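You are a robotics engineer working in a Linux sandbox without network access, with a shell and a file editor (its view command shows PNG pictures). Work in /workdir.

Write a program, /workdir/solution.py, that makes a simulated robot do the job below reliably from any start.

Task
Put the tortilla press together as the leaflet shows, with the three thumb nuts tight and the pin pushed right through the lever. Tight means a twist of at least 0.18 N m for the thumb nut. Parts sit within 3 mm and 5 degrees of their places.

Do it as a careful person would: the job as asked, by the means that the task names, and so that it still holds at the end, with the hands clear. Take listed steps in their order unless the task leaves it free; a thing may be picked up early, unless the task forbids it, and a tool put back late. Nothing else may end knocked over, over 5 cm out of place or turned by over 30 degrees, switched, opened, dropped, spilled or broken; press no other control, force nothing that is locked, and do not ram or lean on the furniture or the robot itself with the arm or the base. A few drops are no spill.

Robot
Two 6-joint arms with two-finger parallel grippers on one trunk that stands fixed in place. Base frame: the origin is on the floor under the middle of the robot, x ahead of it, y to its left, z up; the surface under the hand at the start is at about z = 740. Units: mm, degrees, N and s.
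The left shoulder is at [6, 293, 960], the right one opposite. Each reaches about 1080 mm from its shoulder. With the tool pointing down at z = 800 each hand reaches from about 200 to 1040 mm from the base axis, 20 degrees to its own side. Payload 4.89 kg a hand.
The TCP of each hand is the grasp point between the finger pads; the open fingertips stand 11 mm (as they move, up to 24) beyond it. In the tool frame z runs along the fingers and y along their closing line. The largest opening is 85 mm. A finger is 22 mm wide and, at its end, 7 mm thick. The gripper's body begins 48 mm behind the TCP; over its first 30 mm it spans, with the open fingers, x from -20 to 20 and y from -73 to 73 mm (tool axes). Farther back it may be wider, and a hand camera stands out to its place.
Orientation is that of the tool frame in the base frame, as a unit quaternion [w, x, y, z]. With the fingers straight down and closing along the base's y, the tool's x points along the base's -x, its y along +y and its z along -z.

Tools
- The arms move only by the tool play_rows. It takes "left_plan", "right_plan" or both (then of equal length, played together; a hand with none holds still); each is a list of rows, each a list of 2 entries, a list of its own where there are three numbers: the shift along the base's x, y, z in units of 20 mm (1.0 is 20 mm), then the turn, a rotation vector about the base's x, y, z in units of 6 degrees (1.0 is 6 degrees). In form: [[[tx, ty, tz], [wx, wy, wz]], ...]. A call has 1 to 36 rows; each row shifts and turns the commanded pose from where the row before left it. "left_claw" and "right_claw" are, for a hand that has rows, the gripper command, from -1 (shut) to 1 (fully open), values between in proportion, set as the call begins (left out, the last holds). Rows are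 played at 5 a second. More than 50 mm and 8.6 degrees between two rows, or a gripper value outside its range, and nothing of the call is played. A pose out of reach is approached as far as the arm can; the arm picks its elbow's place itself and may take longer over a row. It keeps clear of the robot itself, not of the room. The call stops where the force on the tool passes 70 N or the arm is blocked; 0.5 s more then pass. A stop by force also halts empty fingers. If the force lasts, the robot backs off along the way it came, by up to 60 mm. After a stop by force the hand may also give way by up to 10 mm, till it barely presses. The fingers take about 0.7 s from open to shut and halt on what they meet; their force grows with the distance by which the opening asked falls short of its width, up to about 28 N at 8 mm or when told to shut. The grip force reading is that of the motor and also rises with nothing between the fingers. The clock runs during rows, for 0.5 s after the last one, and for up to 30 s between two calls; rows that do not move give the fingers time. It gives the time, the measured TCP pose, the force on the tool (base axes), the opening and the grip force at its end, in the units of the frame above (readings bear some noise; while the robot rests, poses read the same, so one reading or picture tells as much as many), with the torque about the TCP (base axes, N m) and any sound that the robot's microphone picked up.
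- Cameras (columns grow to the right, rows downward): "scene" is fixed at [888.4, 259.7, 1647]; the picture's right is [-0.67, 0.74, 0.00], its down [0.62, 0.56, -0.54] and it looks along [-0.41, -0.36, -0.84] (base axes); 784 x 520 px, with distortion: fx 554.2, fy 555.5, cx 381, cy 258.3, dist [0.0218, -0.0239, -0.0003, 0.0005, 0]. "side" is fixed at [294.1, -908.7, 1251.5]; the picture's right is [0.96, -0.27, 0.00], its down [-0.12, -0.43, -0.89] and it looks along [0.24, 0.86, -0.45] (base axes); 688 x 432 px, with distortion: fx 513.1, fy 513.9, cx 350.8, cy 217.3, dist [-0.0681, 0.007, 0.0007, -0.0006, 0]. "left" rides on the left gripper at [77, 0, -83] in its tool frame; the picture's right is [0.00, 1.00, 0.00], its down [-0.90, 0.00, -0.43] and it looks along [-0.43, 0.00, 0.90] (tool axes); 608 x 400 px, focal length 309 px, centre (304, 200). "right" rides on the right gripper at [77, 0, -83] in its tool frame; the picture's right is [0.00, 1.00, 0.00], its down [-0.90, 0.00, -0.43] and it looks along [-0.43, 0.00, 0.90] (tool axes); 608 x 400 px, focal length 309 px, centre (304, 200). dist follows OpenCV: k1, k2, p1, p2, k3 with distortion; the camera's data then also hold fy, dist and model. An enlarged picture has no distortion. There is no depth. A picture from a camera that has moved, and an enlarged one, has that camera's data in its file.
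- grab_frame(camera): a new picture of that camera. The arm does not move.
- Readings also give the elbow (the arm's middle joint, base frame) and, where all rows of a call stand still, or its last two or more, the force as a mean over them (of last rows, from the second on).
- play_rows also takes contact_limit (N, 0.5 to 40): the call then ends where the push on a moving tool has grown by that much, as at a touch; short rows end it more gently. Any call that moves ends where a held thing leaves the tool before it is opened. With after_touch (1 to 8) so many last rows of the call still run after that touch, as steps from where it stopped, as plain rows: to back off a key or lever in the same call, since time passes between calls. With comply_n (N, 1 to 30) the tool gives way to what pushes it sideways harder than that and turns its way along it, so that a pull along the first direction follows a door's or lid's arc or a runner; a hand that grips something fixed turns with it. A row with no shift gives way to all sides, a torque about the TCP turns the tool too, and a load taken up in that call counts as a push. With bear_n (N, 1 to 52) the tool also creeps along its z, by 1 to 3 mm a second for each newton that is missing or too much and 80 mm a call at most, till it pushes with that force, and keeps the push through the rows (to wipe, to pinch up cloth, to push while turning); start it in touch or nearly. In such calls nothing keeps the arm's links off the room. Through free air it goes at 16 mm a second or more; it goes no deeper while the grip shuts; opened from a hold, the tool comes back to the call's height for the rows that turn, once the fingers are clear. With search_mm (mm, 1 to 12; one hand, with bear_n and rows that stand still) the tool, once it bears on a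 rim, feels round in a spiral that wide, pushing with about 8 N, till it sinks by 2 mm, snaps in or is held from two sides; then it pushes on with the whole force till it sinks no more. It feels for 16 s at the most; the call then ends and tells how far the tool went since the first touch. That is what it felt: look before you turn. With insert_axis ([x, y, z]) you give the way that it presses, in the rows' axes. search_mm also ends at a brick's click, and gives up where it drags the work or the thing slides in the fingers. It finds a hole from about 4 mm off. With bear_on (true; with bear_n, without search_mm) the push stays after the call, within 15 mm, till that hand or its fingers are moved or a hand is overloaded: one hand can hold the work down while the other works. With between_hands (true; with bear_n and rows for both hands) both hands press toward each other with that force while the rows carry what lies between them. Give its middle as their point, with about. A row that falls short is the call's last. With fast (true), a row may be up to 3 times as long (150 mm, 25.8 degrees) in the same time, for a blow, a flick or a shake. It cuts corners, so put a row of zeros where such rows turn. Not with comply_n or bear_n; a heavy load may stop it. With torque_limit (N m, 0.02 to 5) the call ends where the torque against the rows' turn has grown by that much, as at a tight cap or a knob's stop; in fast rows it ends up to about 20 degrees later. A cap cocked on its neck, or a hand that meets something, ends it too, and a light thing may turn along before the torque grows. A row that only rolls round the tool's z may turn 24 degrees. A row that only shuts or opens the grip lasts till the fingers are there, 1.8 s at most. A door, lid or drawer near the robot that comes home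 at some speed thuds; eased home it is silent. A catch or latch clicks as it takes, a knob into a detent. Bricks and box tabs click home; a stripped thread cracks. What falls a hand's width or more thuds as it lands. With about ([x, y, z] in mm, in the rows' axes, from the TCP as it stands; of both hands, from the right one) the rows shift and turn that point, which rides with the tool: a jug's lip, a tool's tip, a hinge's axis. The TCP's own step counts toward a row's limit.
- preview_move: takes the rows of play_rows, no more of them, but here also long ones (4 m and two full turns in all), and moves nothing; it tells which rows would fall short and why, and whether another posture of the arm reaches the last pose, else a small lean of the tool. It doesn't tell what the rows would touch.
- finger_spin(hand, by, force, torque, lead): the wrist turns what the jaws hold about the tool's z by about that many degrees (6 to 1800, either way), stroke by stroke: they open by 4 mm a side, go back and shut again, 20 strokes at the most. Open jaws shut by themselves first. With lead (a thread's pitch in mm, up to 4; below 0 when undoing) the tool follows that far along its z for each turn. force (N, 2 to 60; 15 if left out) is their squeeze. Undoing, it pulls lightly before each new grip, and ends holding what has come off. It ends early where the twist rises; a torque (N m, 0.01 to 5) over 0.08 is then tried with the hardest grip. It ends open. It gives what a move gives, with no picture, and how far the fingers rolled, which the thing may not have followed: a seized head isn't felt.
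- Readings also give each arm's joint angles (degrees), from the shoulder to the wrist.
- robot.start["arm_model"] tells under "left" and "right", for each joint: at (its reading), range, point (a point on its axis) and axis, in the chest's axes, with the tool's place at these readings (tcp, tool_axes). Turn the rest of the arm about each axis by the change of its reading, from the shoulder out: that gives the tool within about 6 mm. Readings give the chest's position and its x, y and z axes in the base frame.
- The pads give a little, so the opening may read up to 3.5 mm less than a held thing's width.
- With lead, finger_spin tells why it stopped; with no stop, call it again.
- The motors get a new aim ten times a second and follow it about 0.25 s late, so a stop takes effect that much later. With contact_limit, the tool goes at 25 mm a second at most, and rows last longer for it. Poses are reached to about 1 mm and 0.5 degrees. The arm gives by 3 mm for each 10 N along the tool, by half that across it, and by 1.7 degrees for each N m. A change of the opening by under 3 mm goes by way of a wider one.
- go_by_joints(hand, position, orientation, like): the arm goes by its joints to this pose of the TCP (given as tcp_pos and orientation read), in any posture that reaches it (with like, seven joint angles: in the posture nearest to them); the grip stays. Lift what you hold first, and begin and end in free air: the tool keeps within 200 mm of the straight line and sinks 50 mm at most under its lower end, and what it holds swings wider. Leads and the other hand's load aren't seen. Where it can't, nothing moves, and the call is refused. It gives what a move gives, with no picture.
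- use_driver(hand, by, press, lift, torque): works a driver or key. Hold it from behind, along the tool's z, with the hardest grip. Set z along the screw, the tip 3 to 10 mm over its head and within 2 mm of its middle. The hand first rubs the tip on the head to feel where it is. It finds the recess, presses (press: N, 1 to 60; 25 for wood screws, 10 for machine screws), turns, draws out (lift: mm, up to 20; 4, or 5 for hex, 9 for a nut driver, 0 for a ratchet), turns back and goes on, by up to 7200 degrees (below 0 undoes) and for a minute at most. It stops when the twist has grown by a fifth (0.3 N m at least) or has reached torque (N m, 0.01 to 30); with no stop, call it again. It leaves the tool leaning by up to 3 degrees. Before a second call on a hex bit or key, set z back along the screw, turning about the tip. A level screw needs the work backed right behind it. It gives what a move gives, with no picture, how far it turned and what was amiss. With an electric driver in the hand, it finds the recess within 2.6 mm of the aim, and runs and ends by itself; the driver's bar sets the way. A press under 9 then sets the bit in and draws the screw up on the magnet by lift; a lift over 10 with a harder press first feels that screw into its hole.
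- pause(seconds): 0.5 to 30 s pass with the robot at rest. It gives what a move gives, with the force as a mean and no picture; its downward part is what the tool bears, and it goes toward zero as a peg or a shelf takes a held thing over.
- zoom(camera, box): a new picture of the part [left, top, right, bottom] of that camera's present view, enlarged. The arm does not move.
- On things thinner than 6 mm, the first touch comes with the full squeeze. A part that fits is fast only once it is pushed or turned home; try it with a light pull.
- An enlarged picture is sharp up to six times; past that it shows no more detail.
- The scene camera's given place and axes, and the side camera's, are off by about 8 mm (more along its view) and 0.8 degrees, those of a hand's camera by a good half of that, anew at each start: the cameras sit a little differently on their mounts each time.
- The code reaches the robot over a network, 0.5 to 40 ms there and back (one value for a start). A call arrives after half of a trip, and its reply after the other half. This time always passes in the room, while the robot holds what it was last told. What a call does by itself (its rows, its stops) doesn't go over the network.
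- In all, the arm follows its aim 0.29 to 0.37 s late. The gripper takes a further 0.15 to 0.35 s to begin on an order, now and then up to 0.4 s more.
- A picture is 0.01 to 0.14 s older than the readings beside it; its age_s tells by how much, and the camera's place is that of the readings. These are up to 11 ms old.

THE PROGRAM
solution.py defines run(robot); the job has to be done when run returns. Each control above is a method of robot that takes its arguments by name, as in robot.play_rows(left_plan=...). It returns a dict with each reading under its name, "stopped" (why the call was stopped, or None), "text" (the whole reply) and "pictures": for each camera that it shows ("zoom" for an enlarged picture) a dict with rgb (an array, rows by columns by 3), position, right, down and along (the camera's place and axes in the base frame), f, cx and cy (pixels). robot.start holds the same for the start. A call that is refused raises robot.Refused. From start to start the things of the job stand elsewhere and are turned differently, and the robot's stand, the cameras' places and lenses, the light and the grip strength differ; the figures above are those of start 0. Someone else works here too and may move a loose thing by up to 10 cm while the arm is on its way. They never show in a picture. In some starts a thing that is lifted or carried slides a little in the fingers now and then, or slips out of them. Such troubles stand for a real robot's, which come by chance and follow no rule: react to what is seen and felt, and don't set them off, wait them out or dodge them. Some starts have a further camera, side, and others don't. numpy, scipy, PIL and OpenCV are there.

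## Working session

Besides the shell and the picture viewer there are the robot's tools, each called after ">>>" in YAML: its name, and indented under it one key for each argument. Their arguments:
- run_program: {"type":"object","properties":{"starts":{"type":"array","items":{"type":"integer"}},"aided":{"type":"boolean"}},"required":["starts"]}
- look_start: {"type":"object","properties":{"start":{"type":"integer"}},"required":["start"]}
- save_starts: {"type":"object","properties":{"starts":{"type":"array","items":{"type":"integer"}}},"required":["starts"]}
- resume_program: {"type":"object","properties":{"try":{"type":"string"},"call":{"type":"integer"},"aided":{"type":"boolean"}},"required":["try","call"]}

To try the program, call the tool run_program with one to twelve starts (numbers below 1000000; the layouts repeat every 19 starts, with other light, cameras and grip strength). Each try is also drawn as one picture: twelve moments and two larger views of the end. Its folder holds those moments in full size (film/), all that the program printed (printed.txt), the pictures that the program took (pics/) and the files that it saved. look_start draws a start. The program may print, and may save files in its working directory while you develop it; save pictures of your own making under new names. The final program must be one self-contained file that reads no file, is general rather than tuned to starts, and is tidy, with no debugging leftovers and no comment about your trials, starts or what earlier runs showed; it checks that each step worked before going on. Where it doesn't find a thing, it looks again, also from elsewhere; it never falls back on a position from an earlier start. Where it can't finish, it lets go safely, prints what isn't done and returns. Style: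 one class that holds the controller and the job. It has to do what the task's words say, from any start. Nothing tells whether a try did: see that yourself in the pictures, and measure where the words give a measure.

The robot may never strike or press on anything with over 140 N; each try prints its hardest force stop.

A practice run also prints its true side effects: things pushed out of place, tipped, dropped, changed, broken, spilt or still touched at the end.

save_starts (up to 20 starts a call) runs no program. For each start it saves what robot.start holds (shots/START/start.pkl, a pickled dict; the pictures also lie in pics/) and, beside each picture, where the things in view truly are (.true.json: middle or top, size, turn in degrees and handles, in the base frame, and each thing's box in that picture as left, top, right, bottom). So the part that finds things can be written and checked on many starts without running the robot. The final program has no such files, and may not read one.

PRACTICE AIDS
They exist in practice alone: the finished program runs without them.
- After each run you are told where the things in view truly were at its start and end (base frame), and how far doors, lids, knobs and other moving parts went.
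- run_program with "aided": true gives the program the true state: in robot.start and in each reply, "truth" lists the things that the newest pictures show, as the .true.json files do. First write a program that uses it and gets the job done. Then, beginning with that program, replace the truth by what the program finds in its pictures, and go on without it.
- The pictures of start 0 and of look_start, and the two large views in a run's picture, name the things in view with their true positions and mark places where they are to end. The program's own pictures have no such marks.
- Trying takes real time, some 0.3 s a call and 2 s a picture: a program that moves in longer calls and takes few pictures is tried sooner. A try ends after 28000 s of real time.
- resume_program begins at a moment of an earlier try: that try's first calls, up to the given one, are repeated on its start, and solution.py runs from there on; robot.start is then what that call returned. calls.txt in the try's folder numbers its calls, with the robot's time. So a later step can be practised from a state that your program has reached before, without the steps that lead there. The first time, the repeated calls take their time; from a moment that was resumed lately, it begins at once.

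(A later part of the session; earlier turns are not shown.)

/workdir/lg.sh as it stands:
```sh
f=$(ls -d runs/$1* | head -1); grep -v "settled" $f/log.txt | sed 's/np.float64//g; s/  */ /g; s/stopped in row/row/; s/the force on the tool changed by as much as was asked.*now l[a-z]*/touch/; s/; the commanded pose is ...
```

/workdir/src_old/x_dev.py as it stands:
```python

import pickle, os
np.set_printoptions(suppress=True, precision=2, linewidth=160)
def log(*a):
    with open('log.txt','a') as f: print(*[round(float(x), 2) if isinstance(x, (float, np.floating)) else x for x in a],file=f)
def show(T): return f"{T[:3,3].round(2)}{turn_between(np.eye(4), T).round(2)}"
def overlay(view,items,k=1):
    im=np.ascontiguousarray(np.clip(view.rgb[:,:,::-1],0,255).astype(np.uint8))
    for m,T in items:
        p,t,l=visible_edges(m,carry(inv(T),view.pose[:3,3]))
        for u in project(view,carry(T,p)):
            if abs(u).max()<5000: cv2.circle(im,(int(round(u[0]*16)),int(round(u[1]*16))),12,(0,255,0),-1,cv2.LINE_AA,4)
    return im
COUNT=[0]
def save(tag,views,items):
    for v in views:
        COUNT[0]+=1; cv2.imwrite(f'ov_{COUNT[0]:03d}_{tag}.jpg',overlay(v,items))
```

```bash
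cd /workdir && cat src/e_room.py src/f_arm.py src/g_plan.py src/x_dev.py stub.py
```

```text
# ---------------------------------------------------------------- the room on the table

CELL, CORNER = 3.0, np.array([180.0, -780.0])
GRID = CORNER + CELL * np.mgrid[:360, :500].transpose(1, 2, 0)


def cell(points):
    """The row and column of the grid under each point."""
    return tuple(np.clip(((points[..., :2] - CORNER) / CELL).round().astype(int), 0, np.array(GRID.shape[:2]) - 1).T)


def table_top(views, height):
    """Which cells belong to the table: the hull of the widest grey surface at its height."""
    grey = paint_seen(views, "grey", np.insert(GRID, 2, height, axis=2).reshape(-1, 3)).reshape(GRID.shape[:2])
    grey = cv2.morphologyEx((grey > 0.7).astype(np.uint8), cv2.MORPH_OPEN, np.ones((4, 4), np.uint8))
    _, labels, stats, _ = cv2.connectedComponentsWithStats(grey)
    large = np.flatnonzero(stats[1:, cv2.CC_STAT_AREA] > 0.25 * stats[1:, cv2.CC_STAT_AREA].max(initial=0)) + 1
    if not len(large):
        return np.ones(GRID.shape[:2], bool)
    hull = cv2.convexHull(cv2.findNonZero(np.isin(labels, large).astype(np.uint8)))
    return cv2.erode(cv2.fillConvexPoly(np.zeros_like(grey), hull, 1), np.ones((3, 3), np.uint8)) > 0


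def relief(things, table, margin=0):
    """The height of the topmost surface within margin mm of each cell."""
    heights = np.full(GRID.shape[:2], table, np.float32)
    for solids, pose in things:
        for s in solids:
            corners, normals = carry(pose, s.corners), s.normals @ pose[:3, :3].T
            patch = tuple(slice(a, b + 1) for a, b in zip(cell(corners.min(0)), cell(corners.max(0))))
            rise = np.where(np.abs(normals[:, 2]) < 1e-6, 1e-6, normals[:, 2])
            planes = (s.offsets + normals @ pose[:3, 3] - GRID[patch] @ normals[:, :2].T) / rise
            top, bottom = planes[..., rise > 0].min(-1), planes[..., rise < 0].max(-1)
            heights[patch] = np.where(top > bottom, np.maximum(top, heights[patch]), heights[patch])
    return cv2.dilate(heights, cv2.getStructuringElement(cv2.MORPH_ELLIPSE, (2 * round(margin / CELL) + 1,) * 2))


def clearance(points, things, table):
    """About how far the points keep from the table and the things, up to 10 mm."""
    least = min(10, points[:, 2].min() - table)
    for solids, pose in things:
        local, corners = carry(inv(pose), points), np.vstack([s.corners for s in solids])
        near = np.all((local > corners.min(0) - least) & (local < corners.max(0) + least), axis=1)
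        if least > 0 and near.any():
            least = min(least, -depth_in(solids, local[near]).max())
    return least

# ---------------------------------------------------------------- the arms

JOINTS = (0, 1, 3, 4, 5, 6)
STILL = [[0, 0, 0], [0, 0, 0]]


def arm_chain(model, chest):
    """An arm's six turning joints in the base frame, at the readings of the start."""
    pick = {key: np.array(model[key], float)[list(JOINTS)] for key in ("at", "range", "point", "axis")}
    axes = Rotation.from_matrix(np.transpose(model["tool_axes"])).as_matrix()
    return SimpleNamespace(at=pick["at"], range=pick["range"], points=carry(chest, pick["point"]),
                           axes=unit(pick["axis"] @ chest[:3, :3].T), tool=chest @ frame(*axes.T, model["tcp"]))


def forward(chain, angles):
    """The tool's pose at these joint angles, and a point on and the axis of each joint."""
    turns = Rotation.from_rotvec(chain.axes * (angles - chain.at)[:, None], degrees=True).as_matrix()
    pose, points, axes = np.eye(4), [], []
    for rotation, point, axis in zip(turns, chain.points, chain.axes):
        points.append(carry(pose, point))
        axes.append(pose[:3, :3] @ axis)
        pose = pose @ frame(*rotation.T, point - rotation @ point)
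    return pose @ chain.tool, np.array(points), np.array(axes)


def joints_for(chain, goal):
    """Joint angles, in the start's posture, that reach the goal well within their ranges; else None."""
    angles = chain.at.copy()
    spin = turn_between(chain.tool, goal)[2]
    angles[5] += spin * chain.axes[5, 2]
    for _ in range(40):
        pose, points, axes = forward(chain, angles)
        miss = twist_between(pose, goal, np.zeros(3))
        if np.abs(miss).max() < 0.05:
            angles[5] = wrap(angles[5])
            room = min((angles - chain.range[:, 0]).min(), (chain.range[:, 1] - angles).min())
            return angles if room > 6 and angles[2] > 20 and 25 < angles[4] < 155 else None
        step = np.linalg.lstsq(np.vstack([np.radians(np.cross(axes, pose[:3, 3] - points)).T, axes.T]), miss)[0]
        angles += step / max(1.0, np.abs(step).max() / 25)
    return None


def wrist_points(chain, angles):
    """Points all round the wrist's links and the forearm's end."""
    elbow, outer, inner = forward(chain, angles)[1][2:5]
    centres = np.vstack([np.linspace(inner, outer, 3), np.linspace(outer, elbow, 9)[1:4]])
    ways = unit(np.array([way for way in itertools.product((-1, 0, 1), repeat=3) if any(way)], float))
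    return (centres[:, None] + 58 * ways).reshape(-1, 3)


def rows_along(poses, mm=45.0, degrees=8.0):
    """The rows of play_rows that lead through these poses."""
    rows = []
    for a, b in zip(poses, poses[1:]):
        way, spin = b[:3, 3] - a[:3, 3], turn_between(a, b)
        count = int(max(1, np.ceil(np.linalg.norm(way) / mm), np.ceil(np.linalg.norm(spin) / degrees)))
        rows += [[(way / count / 20).tolist(), (spin / count / 6).tolist()]] * count
    return rows


# ---------------------------------------------------------------- the leaflet's steps, and grasps

def step(name, seat, hover, lead, probes, way=-Z, within=2.5, after_fork=False):
    """A part goes along way onto its seat in the press's frame, from hover mm off.

    lead is its point that has to meet first; it is seated when its probes are within so many mm.
    """
    return SimpleNamespace(name=name, seat=seat, hover=hover, lead=np.array(lead, float), probes=probes,
                           way=way, within=within, after_fork=after_fork)


THREAD = 5.8    # how far a nut goes down from where its thread takes, to tight
FORK_SEAT = shift(-111, 0, 25)


def nut_step(name, x, y, tight):
    return step(name, shift(x, y, tight + THREAD), 12, (0, 0, -8.5), [(0, 0, -8.5), (0, 0, 8.5)])


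STEPS = [step("plate", shift(-11.85, 0, 25), 20, (103.2, 0, 10), [(103.2, 0, 10), (20, -50, 0), (20, 50, 0)]),
         step("block", shift(104.05, 0, 46.8), 30, (10.45, 0, -6), [(10.45, -34, 0), (10.45, 34, 0), (-20, 0, 0)]),
         nut_step(NUTS[0], 114.5, 0, 61.4),
         step("fork", FORK_SEAT, 29, (0, 0, 0), [(0, -60, 0), (0, 60, 0), (0, 0, 64)]),
         nut_step(NUTS[1], -111, 60.2, 45.1),
         nut_step(NUTS[2], -111, -60.2, 45.1),
         step("lever", shift(1, 0, 88.7), 32, (-112, 0, 0), [(-112, -10, 0), (-112, 10, 0), (0, 0, 0)],
              within=2.2, after_fork=True),
         step("pin", shift(-111, -24, 89.3) @ turn(Z, 90), 63, (55, 0, 0), [(0, 0, 0), (30, 0, 0)],
              way=Y, after_fork=True)]


@functools.cache
def grasps(name):
    """Every way to grip a part: the tool's pose in the part's frame, the width, the lean that
    the hand has once the part is upright, and how little that grip is liked."""
    model, result = PARTS[name], []
    same = np.array(model.same)
    for rank, (point, closing, width, depths) in enumerate(model.grips):
        first = X if closing[2] else -Z
        for angle, flip, (shallow, depth) in itertools.product(range(0, 360, 15), (1, -1), enumerate(depths)):
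            y, z = flip * closing, turn(closing, angle)[:3, :3] @ first
            tool = frame(np.cross(y, z), y, z, point + z * (depth - tip_reach(width)))
            askew = lean(-(same @ tool)[:, :3, 2]).min()
            dislike = 0.4 * rank + 0.8 * shallow + askew / 8 + (name in ("pin", "lever") and tool[0, 0] > 0.5)
            result += [SimpleNamespace(tool=turned @ tool, width=width, askew=askew, dislike=dislike) for turned in same]
    return result


def cheapest(options, extra):
    """Of (cost, option) pairs, the option whose cost and extra(option) together are least; None if all are endless."""
    best, least = None, np.inf
    for cost, option in sorted(options, key=lambda pair: pair[0]):
        if cost >= least:
            break
        cost += extra(option)
        if cost < least:
            best, least = option, cost
    return best


def viewpoint(target, yaw, pitch, distance):
    """The tool's pose from which its camera looks at the target, pitch degrees off straight down."""
    camera = turn(Z, yaw) @ turn(Y, 25.5 - pitch) @ DOWN @ CAMERA
    camera[:3, 3] = target - distance * camera[:3, 2]
    return camera @ inv(CAMERA)

import pickle, os, time, traceback
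np.set_printoptions(suppress=True, precision=2, linewidth=200)
CALLS=[0]; T0=time.process_time()
def log(*a):
    with open('log.txt','a') as f: print(f'[{CALLS[0]}]',*[round(float(x), 2) if isinstance(x, (float, np.floating)) else x for x in a],file=f)
def show(T): return f"{T[:3,3].round(1)}{turn_between(np.eye(4), T).round(1)}"
def note(r): return [l[:160] for l in r['text'].split('\n') if l and not l.startswith(('left','right','chest','clock'))]
def overlay(view,items,k=1):
    im=np.ascontiguousarray(np.clip(view.rgb[:,:,::-1],0,255).astype(np.uint8))
    for m,T in items:
        p,t,l=visible_edges(m,carry(inv(T),view.pose[:3,3]))
        for u in project(view,carry(T,p)):
            if abs(u).max()<5000: cv2.circle(im,(int(round(u[0]*16)),int(round(u[1]*16))),12,(0,255,0),-1,cv2.LINE_AA,4)
    return im
COUNT=[0]
def save(tag,views,items):
    for v in views:
        COUNT[0]+=1; cv2.imwrite(f'ov_{COUNT[0]:03d}_c{CALLS[0]}_{tag.replace(" ","_")}.jpg',overlay(v,items))
def checkpoint(s,index):
    d={k:v for k,v in vars(s).items() if k not in('robot','reading')}; d['index']=index
    pickle.dump(d,open(f'state_{CALLS[0]}.pkl','wb'))
class Counted:
    def __init__(s,r): s.r=r; s.start=r.start; s.Refused=r.Refused
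    def __getattr__(s,n):
        def f(**k):
            r=getattr(s.r,n)(**k); CALLS[0]+=1; return r
        return f
def restore(robot,run,call):
    s=PressBuilder.__new__(PressBuilder); s.robot=Counted(robot); s.reading=robot.start; CALLS[0]=call
    vars(s).update(pickle.load(open(f'/workdir/runs/{run}/state_{call}.pkl','rb')))
    return s
import os; os.environ["OMP_NUM_THREADS"]=os.environ["OPENBLAS_NUM_THREADS"]="1"
import glob,json,pickle,sys,time
src=open('/workdir/solution.py').read(); exec(compile(src,'/workdir/solution.py','exec'))
def log(*a): print(*[round(float(x), 2) if isinstance(x, (float, np.floating)) else x for x in a])
def save(*a): pass
def load(run,call):
    s=PressBuilder.__new__(PressBuilder); vars(s).update(pickle.load(open(glob.glob(f'/workdir/runs/{run}*/state_{call}.pkl')[0],'rb'))); return s
def pics(run):
    """call number -> json path, for grab_frame/zoom calls"""
    d=glob.glob(f'/workdir/runs/{run}*')[0]
    calls=[int(l.split()[0]) for l in open(d+'/calls.txt') if l.split()[0].isdigit() and l.split()[-1] in('zoom','grab_frame')]
    fs=[f for f in sorted(glob.glob(d+'/pics/*.json')) if not os.path.basename(f).startswith('000')]
    return dict(zip(calls,fs))
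def viewat(s,f,gap=85):
    p=json.load(open(f)); p['rgb']=cv2.imread(f[:-4]+'png')[:,:,::-1]
    v=make_view(p,s.arm.mount); v.tool=v.told@inv(CAMERA); v.cast=s.arm.cast; v.blockers=[(hand_shape(gap).in_view,v.tool)]; return study(v)
def setpose(s,T,gap=85):
    q=Rotation.from_matrix(T[:3,:3]).as_quat(); a=joints_for(s.arm.chain,T); side=s.arm.side
    s.reading={side+'_orientation':[q[3],*q[:3]],side+'_tcp_pos':T[:3,3],side+'_finger_gap':gap,side+'_gripper_force':30,side+'_joint angles':np.insert(a,2,0),'stopped':None,side+'_contact_force':0}; s.arm.bias*=0
```

```bash
cd /workdir && sed -n 1,345p src/h_ctl.py
```

```text
# ---------------------------------------------------------------- the controller

OPEN = 85            # the widest gap, mm
TALLEST = 105        # no part stands higher than this over the table
MOST_LEAN = 55       # of a hand that sets a part down, degrees
STROKE = 60          # of the wrist on a nut, degrees
TWIST = 0.3          # to which the nuts are tightened, N m
ROUNDS = 10          # of looking and acting, for each step


class PressBuilder:
    """Follows the leaflet. Each round looks at the press and the step's part, and does what is still lacking.

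    Whatever isn't as it should be raises RuntimeError, and the round begins anew.
    """

    def __init__(self, robot):
        self.robot, self.reading = robot, robot.start
        chest = frame(*np.array(robot.start["chest axes"]), robot.start["chest position"])
        self.arms = [SimpleNamespace(side=side, sign=sign, chain=arm_chain(robot.start["arm_model"][side], chest),
                                     f=robot.start["pictures"][side]["f"], mount=np.eye(4), bias=np.zeros(6),
                                     size=np.array(robot.start["pictures"][side]["rgb"].shape[1::-1]),
                                     cast=grey_cast(robot.start["pictures"][side]["rgb"]), table=740.0)
                     for side, sign in (("right", -1), ("left", 1))]
        self.arm = self.arms[1]
        self.poses = {}             # where each thing was last seen
        self.riding = {"base"}      # what goes along when the base moves
        self.tight, self.done = set(), set()
        self.load = None
        self.on_table = None
        self.troubles = 0
        self.chance = np.random.default_rng(0)

    # ------------------------------------------------------------ readings and moves

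    def read_pose(self):
        w, x, y, z = self.reading[self.arm.side + "_orientation"]
        return frame(*Rotation.from_quat([x, y, z, w]).as_matrix().T, self.reading[self.arm.side + "_tcp_pos"])

    def tool(self):
        """The tool's pose, with the reading's offset from the hand camera's place taken out."""
        pose = self.read_pose()
        return nudge(pose, self.arm.bias, pose[:3, 3])

    def gap(self):
        return self.reading[self.arm.side + "_finger_gap"]

    def grips(self, width):
        return abs(self.gap() - width) < 4.5 and self.reading[self.arm.side + "_gripper_force"] > 8

    def play(self, rows, gap=None, **options):
        """Plays rows for the working hand; gap is the opening to ask for. Tells why it stopped early, if it did."""
        if gap is not None:
            options[self.arm.side + "_claw"] = float(np.clip(2 * gap / OPEN - 1, -1, 1))
        for first in range(0, len(rows), 36):
            self.reading = self.robot.play_rows(**{self.arm.side + "_plan": rows[first:first + 36]}, **options)
            if self.reading["stopped"]:
                log('    stop', self.reading["stopped"][:110], self.tool()[:3, 3], self.reading[self.arm.side + "_contact_force"], self.gap())  # dev
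                break
        if self.load and not self.grips(self.load.width):
            name, self.poses[self.load.name] = self.load.name, self.tool() @ self.load.held
            self.load = None
            raise RuntimeError(f"the {name} slipped out of the fingers")
        return self.reading["stopped"]

    def move(self, *poses, gap=None, mm=40.0):
        """Goes through the poses in free air."""
        if self.play(rows_along([self.tool(), *poses], mm) + [STILL] * 2, gap):
            raise RuntimeError("the arm was stopped on its way")

    def feel(self, goal, limit=8, mm=5.0, **options):
        """Goes slowly toward the goal; tells whether it got there without meeting anything."""
        return not self.play(rows_along([self.tool(), goal], mm, 3) + [STILL] * 2, contact_limit=limit, **options)

    def travel(self, goal, gap=None):
        """Goes up, over all that stands in the way, and gently down to the goal."""
        here, chain = self.tool(), self.arm.chain
        start = np.array(self.reading[self.arm.side + "_joint angles"])[list(JOINTS)]
        end = joints_for(chain, goal)
        if end is None:
            raise RuntimeError("a pose is out of reach")
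        count = int(max(np.linalg.norm(goal[:3, 3] - here[:3, 3]) / 36, np.abs(end - start).max() / 6.5)) + 1
        heights, points = self.skyline(), self.outline(max(gap or 0, self.gap()))
        path, level = [], 0
        for share, angles in zip(np.linspace(0, 1, count + 1), np.linspace(start, end, count + 1)):
            pose = forward(chain, angles)[0]
            wrist = carry(inv(pose), wrist_points(chain, angles))
            pose[:3, 3] = here[:3, 3] + share * (goal[:3, 3] - here[:3, 3])
            path.append({0: here, 1: goal}.get(share, pose))
            level = max(level, pose[2, 3] + self.lift_needed(path[-1], np.vstack([points, wrist]), heights))
        path = [shift(0, 0, max(0, level - pose[2, 3])) @ pose for pose in path]
        if level > here[2, 3] + 2:
            self.move(path[0], mm=25)
        self.move(*path[1:], gap=gap)
        if level > goal[2, 3] + 0.5 and not self.feel(goal):
            raise RuntimeError("the hand met something on its way down")

    def settle(self, goal, point=(0, 0, 0), way=np.zeros(3), within=0.55):
        """Corrects the tool's pose till a point that rides with it is where the goal puts it, across way."""
        for attempt in range(6):
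            miss = twist_between(self.tool(), goal, point)
            miss[:3] -= way * (miss[:3] @ way)
            if np.linalg.norm(miss[:3]) < within + 0.05 * attempt and np.abs(miss[3:]).max() < 0.47:
                break
            miss[3:] *= np.abs(miss[3:]) > 0.3
            self.move(nudge(self.tool(), 0.7 * miss, carry(self.tool(), point)), mm=5)
        log('    settled', attempt, miss)  # dev

    def park(self):
        self.travel(shift(470, 490 * self.arm.sign, self.arm.table + 310) @ DOWN, OPEN)

    def use(self, arm):
        if arm is not self.arm:
            self.park()
            self.arm = arm

    # ------------------------------------------------------------ what is in the way

    def things(self, *without):
        """The solids and poses of all that is known to stand on the table."""
        without += (self.load.name,) if self.load else ()
        return [(PARTS[name].solids, pose) for name, pose in self.poses.items() if name not in without]

    def outline(self, gap):
        """Points all over the hand and its load, in the tool's frame."""
        points = hand_shape(min(round(gap), OPEN)).outline
        return np.vstack([points, carry(self.load.held, PARTS[self.load.name].outline)]) if self.load else points

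    def skyline(self):
        """The heights to keep above. A load goes low, so that it has not far to fall."""
        heights = relief(self.things(), self.arm.table, 24)
        if self.load and all(name in self.poses for name in LOOSE):
            return heights + 16
        return np.maximum(heights, self.arm.table + TALLEST) + 16

    @staticmethod
    def lift_needed(tool, points, heights):
        points = carry(tool, points)
        return (heights[cell(points)] - points[:, 2]).max()

    def awkwardness(self, tool, gaps, things, room=1.2):
        """What speaks against a pose of the hand at these openings; endless if it is out of reach or lacks room."""
        points = carry(tool, np.vstack([hand_shape(round(gap)).outline for gap in gaps]))
        if clearance(points, things, self.arm.table) < room:
            return np.inf
        angles = joints_for(self.arm.chain, tool)
        if angles is None or clearance(wrist_points(self.arm.chain, angles), things, self.arm.table) < 5:
            return np.inf
        return abs(angles[5]) / 150 + 0.6 * max(0, 5 - clearance(points + 4 * Z, things, self.arm.table))

    # ------------------------------------------------------------ looking

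    def picture(self, points=None):
        """A view from the working hand's camera, enlarged round these points if any are given."""
        arm, box = self.arm, None
        if points is not None:
            whole = SimpleNamespace(pose=self.tool() @ CAMERA @ arm.mount, f=arm.f, centre=arm.size / 2)
            pixels = np.clip(project(whole, points), 0, arm.size)
            share = max(((np.ptp(pixels, axis=0) + 30) / arm.size).max(), 0.2)
            if share < 0.85:
                corner = np.clip((pixels.min(0) + pixels.max(0) - share * arm.size) / 2, 0, arm.size * (1 - share))
                box = [int(v) for v in (*corner, *(corner + share * arm.size))]
        reply = self.robot.zoom(camera=arm.side, box=box) if box else self.robot.grab_frame(camera=arm.side)
        view = make_view(reply["pictures"]["zoom" if box else arm.side], arm.mount)
        view.tool, view.cast = view.told @ inv(CAMERA), arm.cast
        view.blockers = [(hand_shape(min(round(self.gap()), OPEN)).in_view, view.tool)]
        arm.bias = twist_between(self.read_pose(), view.tool, np.zeros(3))
        return study(view)

    def look_from(self, poses, count, points=None):
        """Pictures from the first count of these poses that are within reach and clear."""
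        views, heights, hand = [], self.skyline(), self.outline(OPEN)
        for pose in poses:
            pose = shift(0, 0, max(0, self.lift_needed(pose, hand, heights) + 1)) @ pose
            if len(views) < count and joints_for(self.arm.chain, pose) is not None:
                self.travel(pose, OPEN)
                views.append(self.picture(points))
        return views

    def look_at(self, target, distance, count=2, points=None):
        """Pictures of a place from several sides, which change after each trouble."""
        aside = (0, 30, -30)[self.troubles % 3]
        sides = ((-45, 28), (45, 28), (0, 12), (0, 42), (-90, 28), (90, 28), (-20, 50), (20, 50))
        return self.look_from([viewpoint(target, yaw + aside, pitch, distance) for yaw, pitch in sides], count, points)

    def survey(self):
        """Pictures of the working hand's half of the table."""
        aside, table = (0, 25, -25)[self.troubles % 3], self.arm.table
        plan = [(460, 450, 14, 400), (760, 360, 42, 520), (460, 220, 14, 400), (760, 90, 42, 520), (460, -20, 14, 400)]
        return self.look_from([viewpoint(np.array([x, self.arm.sign * y, table]), aside, pitch, distance)
                               for x, y, pitch, distance in plan], len(plan))

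    def places(self, name, without, near, radius):
        """Points on which a thing may rest, within radius of near."""
        heights = relief(self.things(name, *without), self.arm.table)
        area = self.on_table & (np.linalg.norm(GRID - near[:2], axis=2) < radius)
        places = [np.insert(GRID[area], 2, self.arm.table + rise, axis=1) for rise in PARTS[name].perches]
        raised = area & (heights > self.arm.table + 12) & (name in LOOSE)
        return np.vstack([*places, np.column_stack([GRID[raised], heights[raised]])])

    def seek(self, name, views, tries, without=(), near=np.zeros(2), radius=np.inf):
        """Yields the merit and pose of the best fit of a thing in the views, then those at other places."""
        without = (*without, "pin's rest")
        places = self.places(name, without, near, radius)
        for _ in range(tries):
            found = search(name, views, places, self.things(name, *without)) if views and len(places) else []
            log('  seek', name, [(round(m, 2), carry(T, PARTS[name].middle).round().tolist(), round(lean(T[:3, 2]))) for m, T in found[:2]])  # dev
            if not found or found[0][0] < 0.25:
                return
            mark = mark_at(name, found[0][1])
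            if self.on_table[cell(mark)]:
                yield found[0]
            places = places[np.linalg.norm(places[:, :2] - mark[:2], axis=1) > 35]

    def guesses(self, name, without=()):
        """Where a thing may be: where it was last, then what a look round there shows, then the whole table."""
        if name in self.poses:
            yield self.poses[name]
            last = np.r_[self.poses[name][:2, 3], self.arm.table + 15]
            for _, pose in self.seek(name, self.look_at(last, 360, 4), 2, without, last, 230):
                yield pose
        views = self.survey()
        self.use(self.other_arm())
        for _, pose in self.seek(name, views + self.survey(), 3, without):
            yield pose

    def other_arm(self):
        return self.arms[self.arm is self.arms[0]]

    def arm_for(self, pose):
        """The arm on the side of the press where something lies; the working one for what is near the middle."""
        aside = pose[1, 3] - self.poses["base"][1, 3]
        return self.arm if abs(aside) < 190 else self.arms[int(aside > 0)]

    def find(self, name):
        """Measures a part's pose from close by."""
        model, others = PARTS[name], self.things(name, "pin's rest")
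        for guess in self.guesses(name):
            self.use(self.arm_for(guess))
            views = self.look_at(carry(guess, model.middle), 250, points=carry(guess, model.corners))
            tilt = 150 / model.size
            spreads = [3, 3, 3, tilt + 1, tilt + 1, 2 * tilt + 1]
            pose = refine(name, guess, views, spreads, others)
            fits = [pose, *(refine(name, pose @ twin, views, spreads, others) for twin in model.twins)]
            if max(support(model, other, views, others) for other in fits) < 0.62:
                fits += [other for _, other in self.seek(name, views, 1, near=mark_at(name, guess), radius=50)]
            pose = max(fits, key=lambda other: support(model, other, views, others))
            log('  find', name, show(pose), [round(support(model, T, views, others), 2) for T in fits], 'merit', merit(name, pose, views, others), 'off', np.linalg.norm(carry(pose, model.middle) - carry(guess, model.middle)))  # dev
            save(name, views, [(model, pose)])  # dev
            if support(model, pose, views, others) > 0.5 and not crowded(name, pose[None], others)[0]:
                self.poses[name] = tidy(name, pose)
                return
        raise RuntimeError(f"the {name} can't be found")

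    def fit_press(self, step, views):
        """The base's pose as the views show it together with the parts that are on it, and its support."""
        guess, names = self.poses["base"], sorted(self.riding - {step.name})
        press = joined([(PARTS[name], inv(guess) @ self.poses[name]) for name in names])
        others, belief = self.things(*names, *BOARDS), stiffness([4, 4, 0.01, 0.01, 0.01, 1.5])
        fits = [fit(press, guess, views, (3, 2, 1.5, 1, 1), belief, others, guess @ shift(*aside))
                for aside in (0 * X, 5 * X, -5 * X, 5 * Y, -5 * Y)]
        supports = [support(press, pose, views, others) for pose in fits]
        best = np.argmax(np.add(supports, [0.02, 0, 0, 0, 0]))
        log('  press', show(fits[best]), np.array(supports), 'moved', twist_between(guess, fits[best], np.zeros(3))[[0, 1, 5]])  # dev
        save('press', views[:1], [(press, fits[best])])  # dev
        return fits[best], supports[best]

    def move_press(self, pose):
        change = pose @ inv(self.poses["base"])
        self.poses.update({name: change @ self.poses[name] for name in self.riding})

    def find_press(self, step):
        """Measures the base's pose, from over the step's seat; the plate, once on, tells where to look for it."""
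        model, known = PARTS["base"], dict(self.poses)
        sign = "plate" if "plate" in self.done else "base"
        for guess in self.guesses(sign, tuple(self.riding)):
            guess = guess @ inv(known[sign]) @ known["base"]
            guess = shift(guess[:2, 3], self.arm.table) @ turn(Z, heading(guess[:3, 0]))
            self.move_press(guess)
            views = self.look_at(carry(guess, (0.5 * step.seat[0, 3], 0, 30)), 280, points=carry(guess, model.corners))
            pose, value = self.fit_press(step, views)
            if value > 0.45:
                firm = stiffness([0.3, 0.3, 0.01, 0.01, 0.01, 0.15])
                self.move_press(pose)
                self.move_press(fit(model, pose, views, (1.5, 1, 1), firm, self.things("base", *BOARDS)))
                log('  base', show(self.poses["base"]), twist_between(pose, self.poses["base"], np.zeros(3))[[0, 1, 5]])  # dev
                return
            self.poses.update(known)
        raise RuntimeError("the base can't be found")

    def calibrate(self):
        """Finds the base, and with it where the working hand's camera sits. Gives the views of the table."""
        model, table_views = PARTS["base"], self.survey()
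        self.on_table = table_top(table_views, self.arm.table)
        for _, guess in self.seek("base", table_views, 3):
            middle = carry(guess, (0, 0, 30))
            sides = ((0, 15, 330), (80, 40, 300), (50, 10, 250), (0, 40, 260), (-50, 10, 250), (-80, 30, 300))
            views = self.look_from([viewpoint(middle, -self.arm.sign * yaw, pitch, distance)
                                    for yaw, pitch, distance in sides], len(sides), carry(guess, model.corners))
            for view in views:
                view.pose = view.told
            pose, mount = fit_mount(guess, views)
            log('  calibrated', self.arm.side, len(views), show(pose), show(mount), [round(support(model, pose, [v]), 2) for v in views])  # dev
            if len(views) > 3 and min(support(model, pose, [view]) for view in views) > 0.5:
                self.poses["base"], self.arm.mount, self.arm.table = pose, mount, pose[2, 3]
                for view in table_views:
                    view.pose = view.told @ mount
                return table_views
        raise RuntimeError("the base can't be found")

    def take_stock(self, views):
        """Finds the leaflet, the boards and the parts in views of the whole table."""
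        self.on_table = table_top(views, self.arm.table)
        x, y, _ = self.poses["base"][:3, 3]
        stands = np.array([shift(x + dx, y + dy, self.arm.table) @ turn(Z, yaw) for dx in range(110, 360, 8)
                           for dy in range(-180, 181, 12) for yaw in range(-18, 19, 3)])
        for value, pose in best_fits("leaflet", stands, views, ())[:1]:
            log('  leaflet', value, show(pose))  # dev
            self.poses["leaflet"] = pose
        boards = sorted(BOARDS, key=lambda name: -next(self.seek(name, views, 1), [0])[0])
        for name in (*boards, *LOOSE):
            for _, pose in itertools.islice(self.seek(name, views, 3), 1):
                self.poses[name] = tidy(name, pose)
        if "pin" in self.poses and self.poses["pin"][2, 3] > self.arm.table + 22:
            self.poses["pin's rest"] = shift(self.poses["pin"][:3, 3]) @ turn(Z, heading(self.poses["pin"][:3, 0]))
        save('stock', views, [(PARTS[n], T) for n, T in self.poses.items()])  # dev

    # ------------------------------------------------------------ planning

    def seat(self, step):
        """Where the step's part belongs. The lever and the pin follow the fork, which has play on its studs."""
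        seat = self.poses["base"] @ step.seat
        if step.after_fork:
            seat[:2, 3] += twist_between(self.poses["base"] @ FORK_SEAT, self.poses["fork"], (0, 0, 64))[:2]
        return seat

    def way(self, step):
        return self.poses["base"][:3, :3] @ step.way

    def misses(self, step):
        """How far the part's probes are from their places, in the press's axes."""
        seat, pose = self.seat(step), self.poses[step.name]
        misses = min((carry(pose @ same, step.probes) - carry(seat, step.probes) for same in PARTS[step.name].same),
                     key=np.linalg.norm)
```

```bash
cd /workdir && sed -n 346,680p src/h_ctl.py
```

```text
        return misses @ self.poses["base"][:3, :3]

    def placing(self, step, held, width, room=0.0):
        """The tool's best pose for putting a part that is held so on its seat; None if there is none."""
        goals = [self.seat(step) @ same @ inv(held) for same in PARTS[step.name].same]
        things = self.things(step.name)
        return cheapest([(lean(-goal[:3, 2]) / 8, goal) for goal in goals if lean(-goal[:3, 2]) < 25],
                        lambda goal: self.awkwardness(goal, (width, width + 6), things, room))

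    def choose_grasp(self, step):
        """The best grasp of the step's part: one with which it can be seated, or else at least be righted."""
        name, pose = step.name, self.poses[step.name]
        things, own = self.things(name), [(PARTS[name].solids, pose)]
        options = []
        for grasp in grasps(name):
            slant = lean(-pose[:3, :3] @ grasp.tool[:3, 2])
            if slant < 62:
                whim = self.chance.uniform(0, min(self.troubles, 3))
                options.append((grasp.dislike + slant / 10 + max(0, grasp.askew - MOST_LEAN + 5) / 2 + whim, grasp))

        def extra(grasp):
            tool = pose @ grasp.tool
            cost = self.awkwardness(tool, (grasp.width, grasp.width + 12), things)
            if cost == np.inf or joints_for(self.arm.chain, tool @ shift(0, 0, -60)) is None:
                return np.inf
            if clearance(carry(tool, hand_shape(grasp.width + 12).outline), own, self.arm.table) < 1.2:
                return np.inf
            return cost + 8 * (self.placing(step, inv(grasp.tool), grasp.width, 1.5) is None)

        return cheapest(options, extra)

    def resting_place(self, step):
        """The tool's pose for setting the load down on a free spot, as nearly upright as the hand can turn it.

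        What would tip back from there is laid on its side, its top toward the robot, to be righted with the next grip.
        """
        model, held, here = PARTS[self.load.name], self.load.held, self.tool()
        held = min((held @ same for same in model.same), key=lambda pose: pose[2, 2])
        up = held[:3, 2]
        on_side = lean(-up) > MOST_LEAN + model.rights
        if on_side:
            up = unit(up[2] * up - Z + 1e-6 * X)
        heights, things = relief(self.things(), self.arm.table, 15), self.things()
        spots = [carry(self.poses[board], (x, y, 8)) for board in BOARDS if board in self.poses
                 for x in range(-100, 101, 40) for y in (-50, 0, 50)] + [self.load.came_from]
        gaps = (self.load.width, self.load.width + 10)
        points = np.vstack([carry(held, model.corners), *(hand_shape(gap).corners - 0.5 * Z for gap in gaps)])
        askew, axis = lean(-up), unit(np.cross(-Z, up) + 1e-6 * Y)
        options = []
        for slant in {min(askew, most) for most in (MOST_LEAN, MOST_LEAN - 10, 30, 0)}:
            upright = turn_onto(turn(axis, slant)[:3, :3] @ -Z, Z)
            low = min(carry(upright, points[:len(model.corners)])[:, 2].min() - 0.5,
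                      carry(upright, points[len(model.corners):])[:, 2].min() - 2.5)
            for spin, spot in itertools.product(turns(Z, 12), spots):
                tool = spin @ upright
                tool[:3, 3] = spot - np.r_[carry(tool @ held, model.middle)[:2], low]
                cost = (askew - slant) / 4 + np.linalg.norm(tool[:2, 3] - here[:2, 3]) / 100 + self.chance.uniform(0, 0.3)
                if on_side:
                    cost += 4 * (tool @ held)[0, 2]
                elif self.load.name in ("plate", "block", "lever"):
                    cost += np.linalg.norm(turn_between(tool @ held, self.seat(step))) / 60
                options.append((cost, (tool, spot[2])))

        def extra(option):
            tool, floor = option
            if heights[cell(carry(tool @ held, model.outline))].max() > floor + 3:
                return np.inf
            return self.awkwardness(tool, gaps, things)

        return (cheapest(options, extra) or (None,))[0]

    # ------------------------------------------------------------ handling

    def reach_for(self, name, goal, gap):
        """Brings the open fingers round a part, after a last look that it is still there."""
        model, pose = PARTS[name], self.poses[name]
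        self.travel(goal @ shift(0, 0, -45), gap)
        view, others = self.picture(carry(pose, model.corners)), self.things(name, "pin's rest")
        seen = fit(model, pose, [view], (2.5, 2, 1.5, 1), stiffness([1, 1, 1, 1, 1, 1]), others)
        log('  before', name, support(model, seen, [view], others), twist_between(pose, seen, model.middle))  # dev
        save('before ' + name, [view], [(model, seen)])  # dev
        if support(model, seen, [view], others) < 0.33 or np.linalg.norm(twist_between(pose, seen, model.middle)[:3]) > 4:
            raise RuntimeError(f"the {name} is no longer where it was")
        self.settle(goal @ shift(0, 0, -45), way=goal[:3, 2], within=1.5)
        if not self.feel(goal, 6):
            raise RuntimeError(f"the fingers met something by the {name}")
        self.settle(goal, within=1.0)

    def pick(self, step, grasp):
        name = step.name
        goal = self.poses[name] @ grasp.tool
        log('  grasp', name, 'slant', lean(-goal[:3, 2]), 'askew', grasp.askew, 'dislike', grasp.dislike, 'yaw', heading(-goal[:3, 0]))  # dev
        self.reach_for(name, goal, grasp.width + 12)
        off = twist_between(np.eye(4), inv(self.tool()) @ goal, np.zeros(3)) * [1, 0, 1, 0, 1, 0]
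        self.play([STILL] * 3, 0)
        if not self.grips(grasp.width):
            raise RuntimeError(f"the fingers didn't close on the {name} as they should")
        under = carry(self.poses[name], PARTS[name].corners)
        self.load = SimpleNamespace(name=name, width=grasp.width, held=nudge(inv(grasp.tool), off, np.zeros(3)),
                                    came_from=np.r_[under[:, :2].mean(0), under[:, 2].min()])
        self.riding.discard(name)

    def check_grip(self):
        """Measures whether the load has slid or swung in the fingers."""
        name, model, others = self.load.name, PARTS[self.load.name], self.things(*BOARDS)
        views = [self.picture(carry(self.tool() @ self.load.held, model.corners))]
        guess, axes = views[0].tool @ self.load.held, views[0].tool[:3, :3]
        pads = carry(inv(self.load.held), (0, 0, tip_reach(self.load.width) - 10))
        pose = fit(model, guess, views, (2, 1.5, 1, 1), stiffness([0.3, 0.3, 0.2, 0.2, 0.3, 0.3], axes), others)
        for swing in (7, 40):
            slid = refine(name, guess, views, [6, 0.4, 9, 0.4, swing, 0.6], others, axes, 10 + swing // 2, pads)
            log('  grip', name, merit(name, pose, views, others), merit(name, slid, views, others), twist_between(self.load.held, inv(views[0].tool) @ pose, model.middle).round(1), twist_between(self.load.held, inv(views[0].tool) @ slid, model.middle).round(1))  # dev
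            if merit(name, slid, views, others) > merit(name, pose, views, others) + 0.04:
                pose = slid
            if support(model, pose, views, others) > 0.58:
                break
        save('held ' + name, views, [(model, pose)])  # dev
        if support(model, pose, views, others) < 0.35:
            raise RuntimeError(f"the {name} sits badly in the fingers")
        self.load.held = inv(views[0].tool) @ pose

    def check_press(self, step):
        """Makes sure, from where the hand is, that the press still stands where it was measured."""
        view = self.picture()
        view.blockers.append((PARTS[self.load.name].solids, view.tool @ self.load.held))
        pose, value = self.fit_press(step, [view])
        if value < 0.3 or np.linalg.norm(twist_between(self.poses["base"], pose, step.seat[:3, 3])[:3]) > 4:
            raise RuntimeError("the press is no longer where it was")

    def let_go(self):
        """Opens the fingers a little and draws them back."""
        load, self.load = self.load, None
        self.poses[load.name] = self.tool() @ load.held
        self.play([STILL] * 3, load.width + 7)
        self.move(self.tool() @ shift(0, 0, -40), mm=10)

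    def set_down(self, step):
        goal = self.resting_place(step)
        if goal is None:
            raise RuntimeError(f"there is no free spot for the {self.load.name}")
        log('  set down', self.load.name, show(goal @ self.load.held), 'slant', lean(-goal[:3, 2]))  # dev
        self.travel(shift(0, 0, 14) @ goal)
        self.feel(goal, 5, mm=3)
        name = self.load.name
        self.let_go()
        self.poses[name] = tidy(name, self.poses[name])

    def seat_goal(self, step):
        goal = self.placing(step, self.load.held, self.load.width)
        if goal is None:
            raise RuntimeError(f"the {step.name} can't be seated as it is held")
        return goal

    def hover(self, step):
        """Carries the load to just off its seat, and lines it up."""
        back = -self.way(step) * step.hover
        self.travel(shift(1.15 * back) @ self.seat_goal(step))
        self.check_grip()
        self.check_press(step)
        goal = shift(back) @ self.seat_goal(step)
        if np.abs(twist_between(self.tool(), goal, np.zeros(3))[3:]).max() > 20:
            self.travel(goal)
        elif not self.feel(goal):
            raise RuntimeError(f"the {step.name} met something off its seat")
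        self.settle(goal, carry(self.load.held, step.lead), self.way(step))

    def lacking(self, step):
        """How far the load has still to go to its seat."""
        return (carry(self.seat(step), step.lead) - carry(self.tool() @ self.load.held, step.lead)) @ self.way(step)

    def push_home(self, step):
        """Takes the load along its way to the seat; where it catches, gives way to the side, then feels round."""
        way = self.way(step)
        for remedy in ({"comply_n": 2}, {"search_mm": 3}, {"comply_n": 2}, None):
            self.feel(shift(way * (self.lacking(step) + 3)) @ self.tool(), 5, mm=2)
            log('  pushed', step.name, 'lacking', self.lacking(step), self.reading[self.arm.side + "_contact_force"], self.reading[self.arm.side + "_torque"])  # dev
            if self.lacking(step) < 2.2:
                return
            if remedy:
                self.play([STILL] * 8, bear_n=5, insert_axis=way.tolist(), **remedy)
                log('  remedy', remedy, 'lacking', self.lacking(step), self.reading[self.arm.side + "_contact_force"], note(self.reading))  # dev
        self.feel(shift(way * (self.lacking(step) - step.hover)) @ self.tool(), 25)
        raise RuntimeError(f"the {step.name} doesn't go home")

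    def tighten(self, step):
        """Screws a nut down stroke by stroke, and gives it the last twist with the hardest grip."""
        name, seat = step.name, self.seat(step)
        height = np.clip(self.poses[name][2, 3] - seat[2, 3], -THREAD, 2)

        def grip_pose(yaw, height):
            return shift(seat[:3, 3] + (height + tip_reach(27) + 0.3) * Z) @ turn(Z, heading(seat[:3, 0]) + yaw) @ DOWN

        things = self.things(name)
        cost = {yaw: self.awkwardness(grip_pose(yaw, -THREAD + 1), (27, 42), things, 0.5) for yaw in range(-180, 180, 10)}
        sweeps = {first: max(cost[wrap(first - back)] for back in range(0, STROKE + 1, 10)) for first in cost}
        first = min(sweeps, key=sweeps.get)
        if sweeps[first] == np.inf:
            raise RuntimeError(f"there is no room to turn the {name}")
        log('  tighten', name, 'yaw', first, sweeps[first], 'height', height)  # dev
        self.reach_for(name, grip_pose(first, height), 38)
        for stroke in range(55):
            stiff = self.play([STILL] + [[[0, 0, 0], [0, 0, -STROKE / 36]]] * 6, 0, torque_limit=0.1)
            if not self.grips(27):
                raise RuntimeError(f"the fingers lost the {name}")
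            height = max(height - STROKE / 360, -THREAD)
            self.play([STILL] + rows_along([self.tool(), grip_pose(first, height)], degrees=20) + [STILL] * 2, 36)
            if stiff:
                self.reading = self.robot.finger_spin(hand=self.arm.side, by=50, lead=1.0, torque=TWIST, force=60)
                log('  spin', stroke, note(self.reading))  # dev
                if "torque asked for" in (self.reading["stopped"] or ""):
                    self.tight.add(name)
                    break
                self.move(grip_pose(first, height), gap=36)
        self.move(self.tool() @ shift(0, 0, -40), mm=10)

    # ------------------------------------------------------------ the job

    def work(self, step):
        """One round of a step. Tells whether the step is found to be done."""
        name = step.name
        if name in self.poses and name not in self.riding:
            self.use(self.arms[int(self.poses[name][1, 3] > self.poses["base"][1, 3])] if not self.troubles
                     else self.arm_for(self.poses[name]))
        self.find_press(step)
        arm = self.arm
        self.find(name)
        if self.arm is not arm:
            self.find_press(step)
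        misses = self.misses(step)
        along = misses @ step.way
        across = np.linalg.norm(misses - np.outer(along, step.way), axis=1).max()
        log('  misses', name, 'along', along, 'across', across, misses.round(1).tolist() if across < 10 else '')  # dev
        if name in NUTS and across < 2.5 and -4 < along.mean() < THREAD + 3:
            self.riding.add(name)
            if name in self.tight and along.mean() > THREAD - 2.5:
                return True
            self.tight.discard(name)
            self.tighten(step)
            return False
        if np.linalg.norm(misses * [1, 1, 0.75], axis=1).max() < step.within:
            self.riding.add(name)
            return True
        if name in self.done:
            self.done.remove(name)
            raise RuntimeError(f"the {name} seems to have left its place")
        grasp = self.choose_grasp(step)
        if grasp is None:
            self.use(self.other_arm())
            raise RuntimeError(f"the {name} can't be gripped where it lies")
        self.pick(step, grasp)
        if name in ("plate", "lever") and across < 10 and np.abs(along).max() < 2.5:
            self.settle(self.seat_goal(step), way=Z, within=0.4)
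        elif not (name == "pin" and across < 5 and along.mean() > -step.hover):
            if not self.feel(shift(0, 0, 20) @ self.tool(), 20):
                self.let_go()
                raise RuntimeError(f"the {name} doesn't come free")
            self.check_grip()
            if self.placing(step, self.load.held, grasp.width) is None:
                self.set_down(step)
                return False
            self.hover(step)
        self.push_home(step)
        self.let_go()
        self.riding.add(name)
        return False

    def attempt(self, action, *arguments):
        """The action's result, or None if it met trouble."""
        try:
            return action(*arguments)
        except (RuntimeError, self.robot.Refused) as trouble:
            print("Trouble:", trouble)
            log('TROUBLE', trouble)  # dev
            self.troubles += 1

    def empty_hand(self, step):
        """After trouble: sets down what is held, and draws the hand back."""
        if self.load:
            self.attempt(self.check_grip)
            self.attempt(self.set_down, step)
        if self.load:
            self.feel(shift(0, 0, -200) @ self.tool(), 5)
            self.let_go()
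        elif self.tool()[2, 3] < self.arm.table + TALLEST + 30:
            self.play([STILL] * 3, max(self.gap(), 30) + 6)
            self.feel(self.tool() @ shift(0, 0, -40), 25)

    def prepare(self):
        views = []
        for arm in self.arms:
            self.use(arm)
            views += self.calibrate()
        self.take_stock(views)
        return True

    def assemble(self, index=0):
        """Takes the steps in order, and the last two once more, since the pin can swing the lever aside.

        After trouble it first makes sure that the part of the step before still sits as it should.
        """
        steps = STEPS + STEPS[-2:]
        rounds = [0] * len(steps)
        while index < len(steps) and rounds[index] < ROUNDS:
            step = steps[index]
            rounds[index] += 1
            log('ROUND', step.name, rounds[index], self.arm.side); checkpoint(self, index)  # dev
            outcome = self.attempt(self.work, step)
            if outcome:
                self.done.add(step.name)
                index += 1
                if not any(rounds[index:]):
                    self.troubles = 0
            elif outcome is None:
                self.attempt(self.empty_hand, step)
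                if index and steps[index - 1].name not in NUTS:
                    index -= 1

    def run(self):
        if any(self.attempt(self.prepare) for _ in range(3)):
            self.troubles = 0
            self.assemble()
        self.attempt(self.park)
        left = [step.name for step in STEPS if step.name not in self.done]
        print("Not done: " + ", ".join(left) + "." if left else "The press is together.")
```

```bash
cd /workdir && ls runs | tail -14; X="press |base \[|seek|before" W=190 sh lg.sh 025_start53 | tail -75 | head -60
```

```text
023_start40
024_start38
024_start43
024_start44
025_start39
025_start41
025_start42
025_start45
025_start49
025_start51
025_start53
025_start57
025_start62
025_start63
[422] ROUND third nut 2 right
[431] find third nut [ 527.2 -115.5 791.7][ -0.9 1.8 -93.1] [(0.82), (0.51)] merit 0.84 off 0.62
[431] misses third nut along [-0.48 -0.48] across 0.57 [[0.5, 0.2, 0.5], [0.5, 0.2, 0.5]]
[431] tighten third nut yaw -60 1.3 height 0.48
[508] stop row 4 (right hand): the torque grew by the amount asked [ 526.6 -115.17 810.72] [-0.8, 1.0, 0.1] 27.6
[510] spin 36 ['fingers rolled: 30.0', 'strokes: 2', 'stopped: the twist at the wrist rose to the torque asked for']
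[511] ROUND third nut 3 right
[520] find third nut [ 526.5 -115.7 785.6][ 2.1 0.9 121.3] [(0.79), (0.51)] merit 0.82 off 6.1
[520] misses third nut along [5.62 5.62] across 0.54 [[0.5, 0.1, -5.6], [0.5, 0.1, -5.6]]
[520] ROUND lever 1 right
[528] find lever [ 555.9 -439.7 759.8][ -0.1 -0.1 167.3] [(0.84), (0.81)] merit 0.82 off 1.09
[528] misses lever along [69.24 69.24 69.23] across 431.81 
[528] grasp lever slant 0.0 askew 0.0 dislike 1.0 yaw -12.72
[535] grip lever 0.77 0.77 [ 0.1 -0.4 0. -0. -0.3 -0.1] [-0.1 -0.4 -0.2 -0.2 -0.9 -0.1]
[539] grip lever 0.75 0.75 [-0. 0. -0.1 0. -0. -0. ] [ 0. 0.1 -0.9 0. -0.3 -0. ]
[542] stop row 13 (right hand): the force on the tool changed by as much as was asked; the commanded pose now [635.22 -62.33 858.75] [0.4, -0.4, 0.7] 21.9
[542] pushed lever lacking 13.08 [0.4, -0.4, 0.7] [-0.03, -0.14, 0.02]
[543] remedy {'comply_n': 2} lacking 12.77 [-0.9, 0.6, 4.6] []
[544] stop row 3 (right hand): touch [635.42 -62.23 858.65] [0.1, -0.7, 0.8] 21.9
[544] pushed lever lacking 12.98 [0.1, -0.7, 0.8] [0.0, -0.03, 0.04]
[545] stop row 8 (right hand): it sank and bears again, or is held from two sides; the commanded pose is now t [634.52 -61.23 848.25] [0.6, -0.4, -0.1] 21.9
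[545] remedy {'search_mm': 3} lacking -6.7 [0.6, -0.4, -0.1] ['the right tool went since the first touch: [-0.5, 1.4, -10.7]', 'row 8 (right hand): it sank and bears again, or is held from t
[546] pushed lever lacking -3.7 [0.0, -0.6, -0.8] [-0.01, 0.0, 0.02]
[548] ROUND lever 2 right
[557] find lever [641.8 -63.1 829.5][-0.1 0.1 -3.7] [(0.83), (0.77)] merit 0.77 off 5.02
[557] misses lever along [-0.52 -0.52 -0.5 ] across 1.32 [[0.4, -0.6, 0.5], [0.6, -0.6, 0.5], [0.5, -1.2, 0.5]]
[557] ROUND pin 1 right
[565] find pin [ 653. -314.1 765.7][ 0.1 -1.2 93.6] [(0.74)] merit 0.74 off 3.58
[565] misses pin along [-227.08 -227.3 ] across 151.78 
[565] grasp pin slant 0.0 askew 0.0 dislike 0.0 yaw 93.57
[573] grip pin 0.63 0.77 [-0.5 -0. -0.3 0. -0.7 -0.3] [-3.5 -0.1 1.2 0. -0.7 -0.6]
[577] grip pin 0.78 0.78 [-0.1 -0. -0.1 0. -0.3 0.1] [ 0. -0. -0.2 0. -0.3 0.1]
[585] stop row 27 (right hand): the force on the tool changed by as much as was asked; the commanded pose now [ 526.73 -111.55 847.71] [-0.4, 1.4, -3.2] 19.0
[585] pushed pin lacking 15.41 [-0.4, 1.4, -3.2] [-0.06, 0.03, 0.05]
[586] remedy {'comply_n': 2} lacking 13.27 [-1.1, -3.9, -3.3] []
[587] stop row 5 (right hand): touch [ 525.73 -105.15 847.81] [-3.1, 2.1, -4.3] 19.0
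[587] pushed pin lacking 9.08 [-3.1, 2.1, -4.3] [-0.06, 0.06, 0.12]
[588] stop row 8 (right hand): it sank and bears again, or is held from two sides; the commanded pose is now t [523.03 -79.25 846.11] [-0.6, -1.5, -2.9] 19.0
[588] remedy {'search_mm': 3} lacking -16.69 [-0.6, -1.5, -2.9] ['the right tool went since the first touch: [-2.7, 25.3, -1.9]', 'row 8 (right hand): it sank and bears again, or is held fro
[589] pushed pin lacking -3.08 [-2.9, 0.8, -1.3] [-0.02, 0.08, 0.18]
[591] ROUND pin 2 right
[611] find pin [521.3 -73.6 835.3][-3.7 -0.1 84.3] [(0.42), (0.38)] merit 0.4 off 12.98
[623] find pin [525.3 -80.6 824.5][ 5.3 16.1 77.9] [(0.57), (0.38)] merit 0.49 off 3.68
[623] misses pin along [-15.12 -15.5 ] across 10.2 
[623] grasp pin slant 8.33 askew 0.0 dislike 0.0 yaw 79.42
[629] grip pin 0.32 0.57 [-0.1 -0.1 -0.1 0. 0.2 -0. ] [ 1.7 -0.2 4.9 -0.1 20.3 -1. ]
[629] grip pin 0.57 0.56 [ 1.7 -0.2 4.9 -0.1 20.3 -1. ] [ 2.3 -0.3 4.3 -0.1 20.1 -0.9]
[629] set down pin [514.5 101.7 768.8][-0. -0. 60.5] slant 20.29
[632] stop row 13 (right hand): the force on the tool changed by as much as was asked; the commanded pose now [505.02 88.1 854.15] [-1.4, -0.9, -9.0] 18.8
[632] TROUBLE the hand met something on its way down
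[633] grip pin 0.31 0.6 [ 0.2 0.1 0.1 -0. 0.4 -0.2] [-14.3 -0.1 50.8 0.1 27.9 0.3]
[633] grip pin 0.6 0.58 [-14.3 -0.1 50.8 0.1 27.9 0.3] [-5.2 -0.2 43.7 -0. 32.9 0. ]
[633] set down pin [547.3 108.7 761.5][-0. -0. 30.6] slant 48.22
[635] stop row 3 (right hand): touch [489.12 78.54 838.88] [-1.1, -1.3, -5.7] 20.1
[635] TROUBLE the hand met something on its way down
[636] stop row 2 (right hand): touch [488.32 78.64 839.08] [-1.9, -0.6, -6.0] 0.0
[636] TROUBLE the pin slipped out of the fingers
[636] ROUND lever 3 right
[637] stop row 3 (right hand): the held thing left the tool [489.12 78.94 863.48] [0.7, -0.2, 0.4] 0.0
[637] TROUBLE the arm was stopped on its way
```

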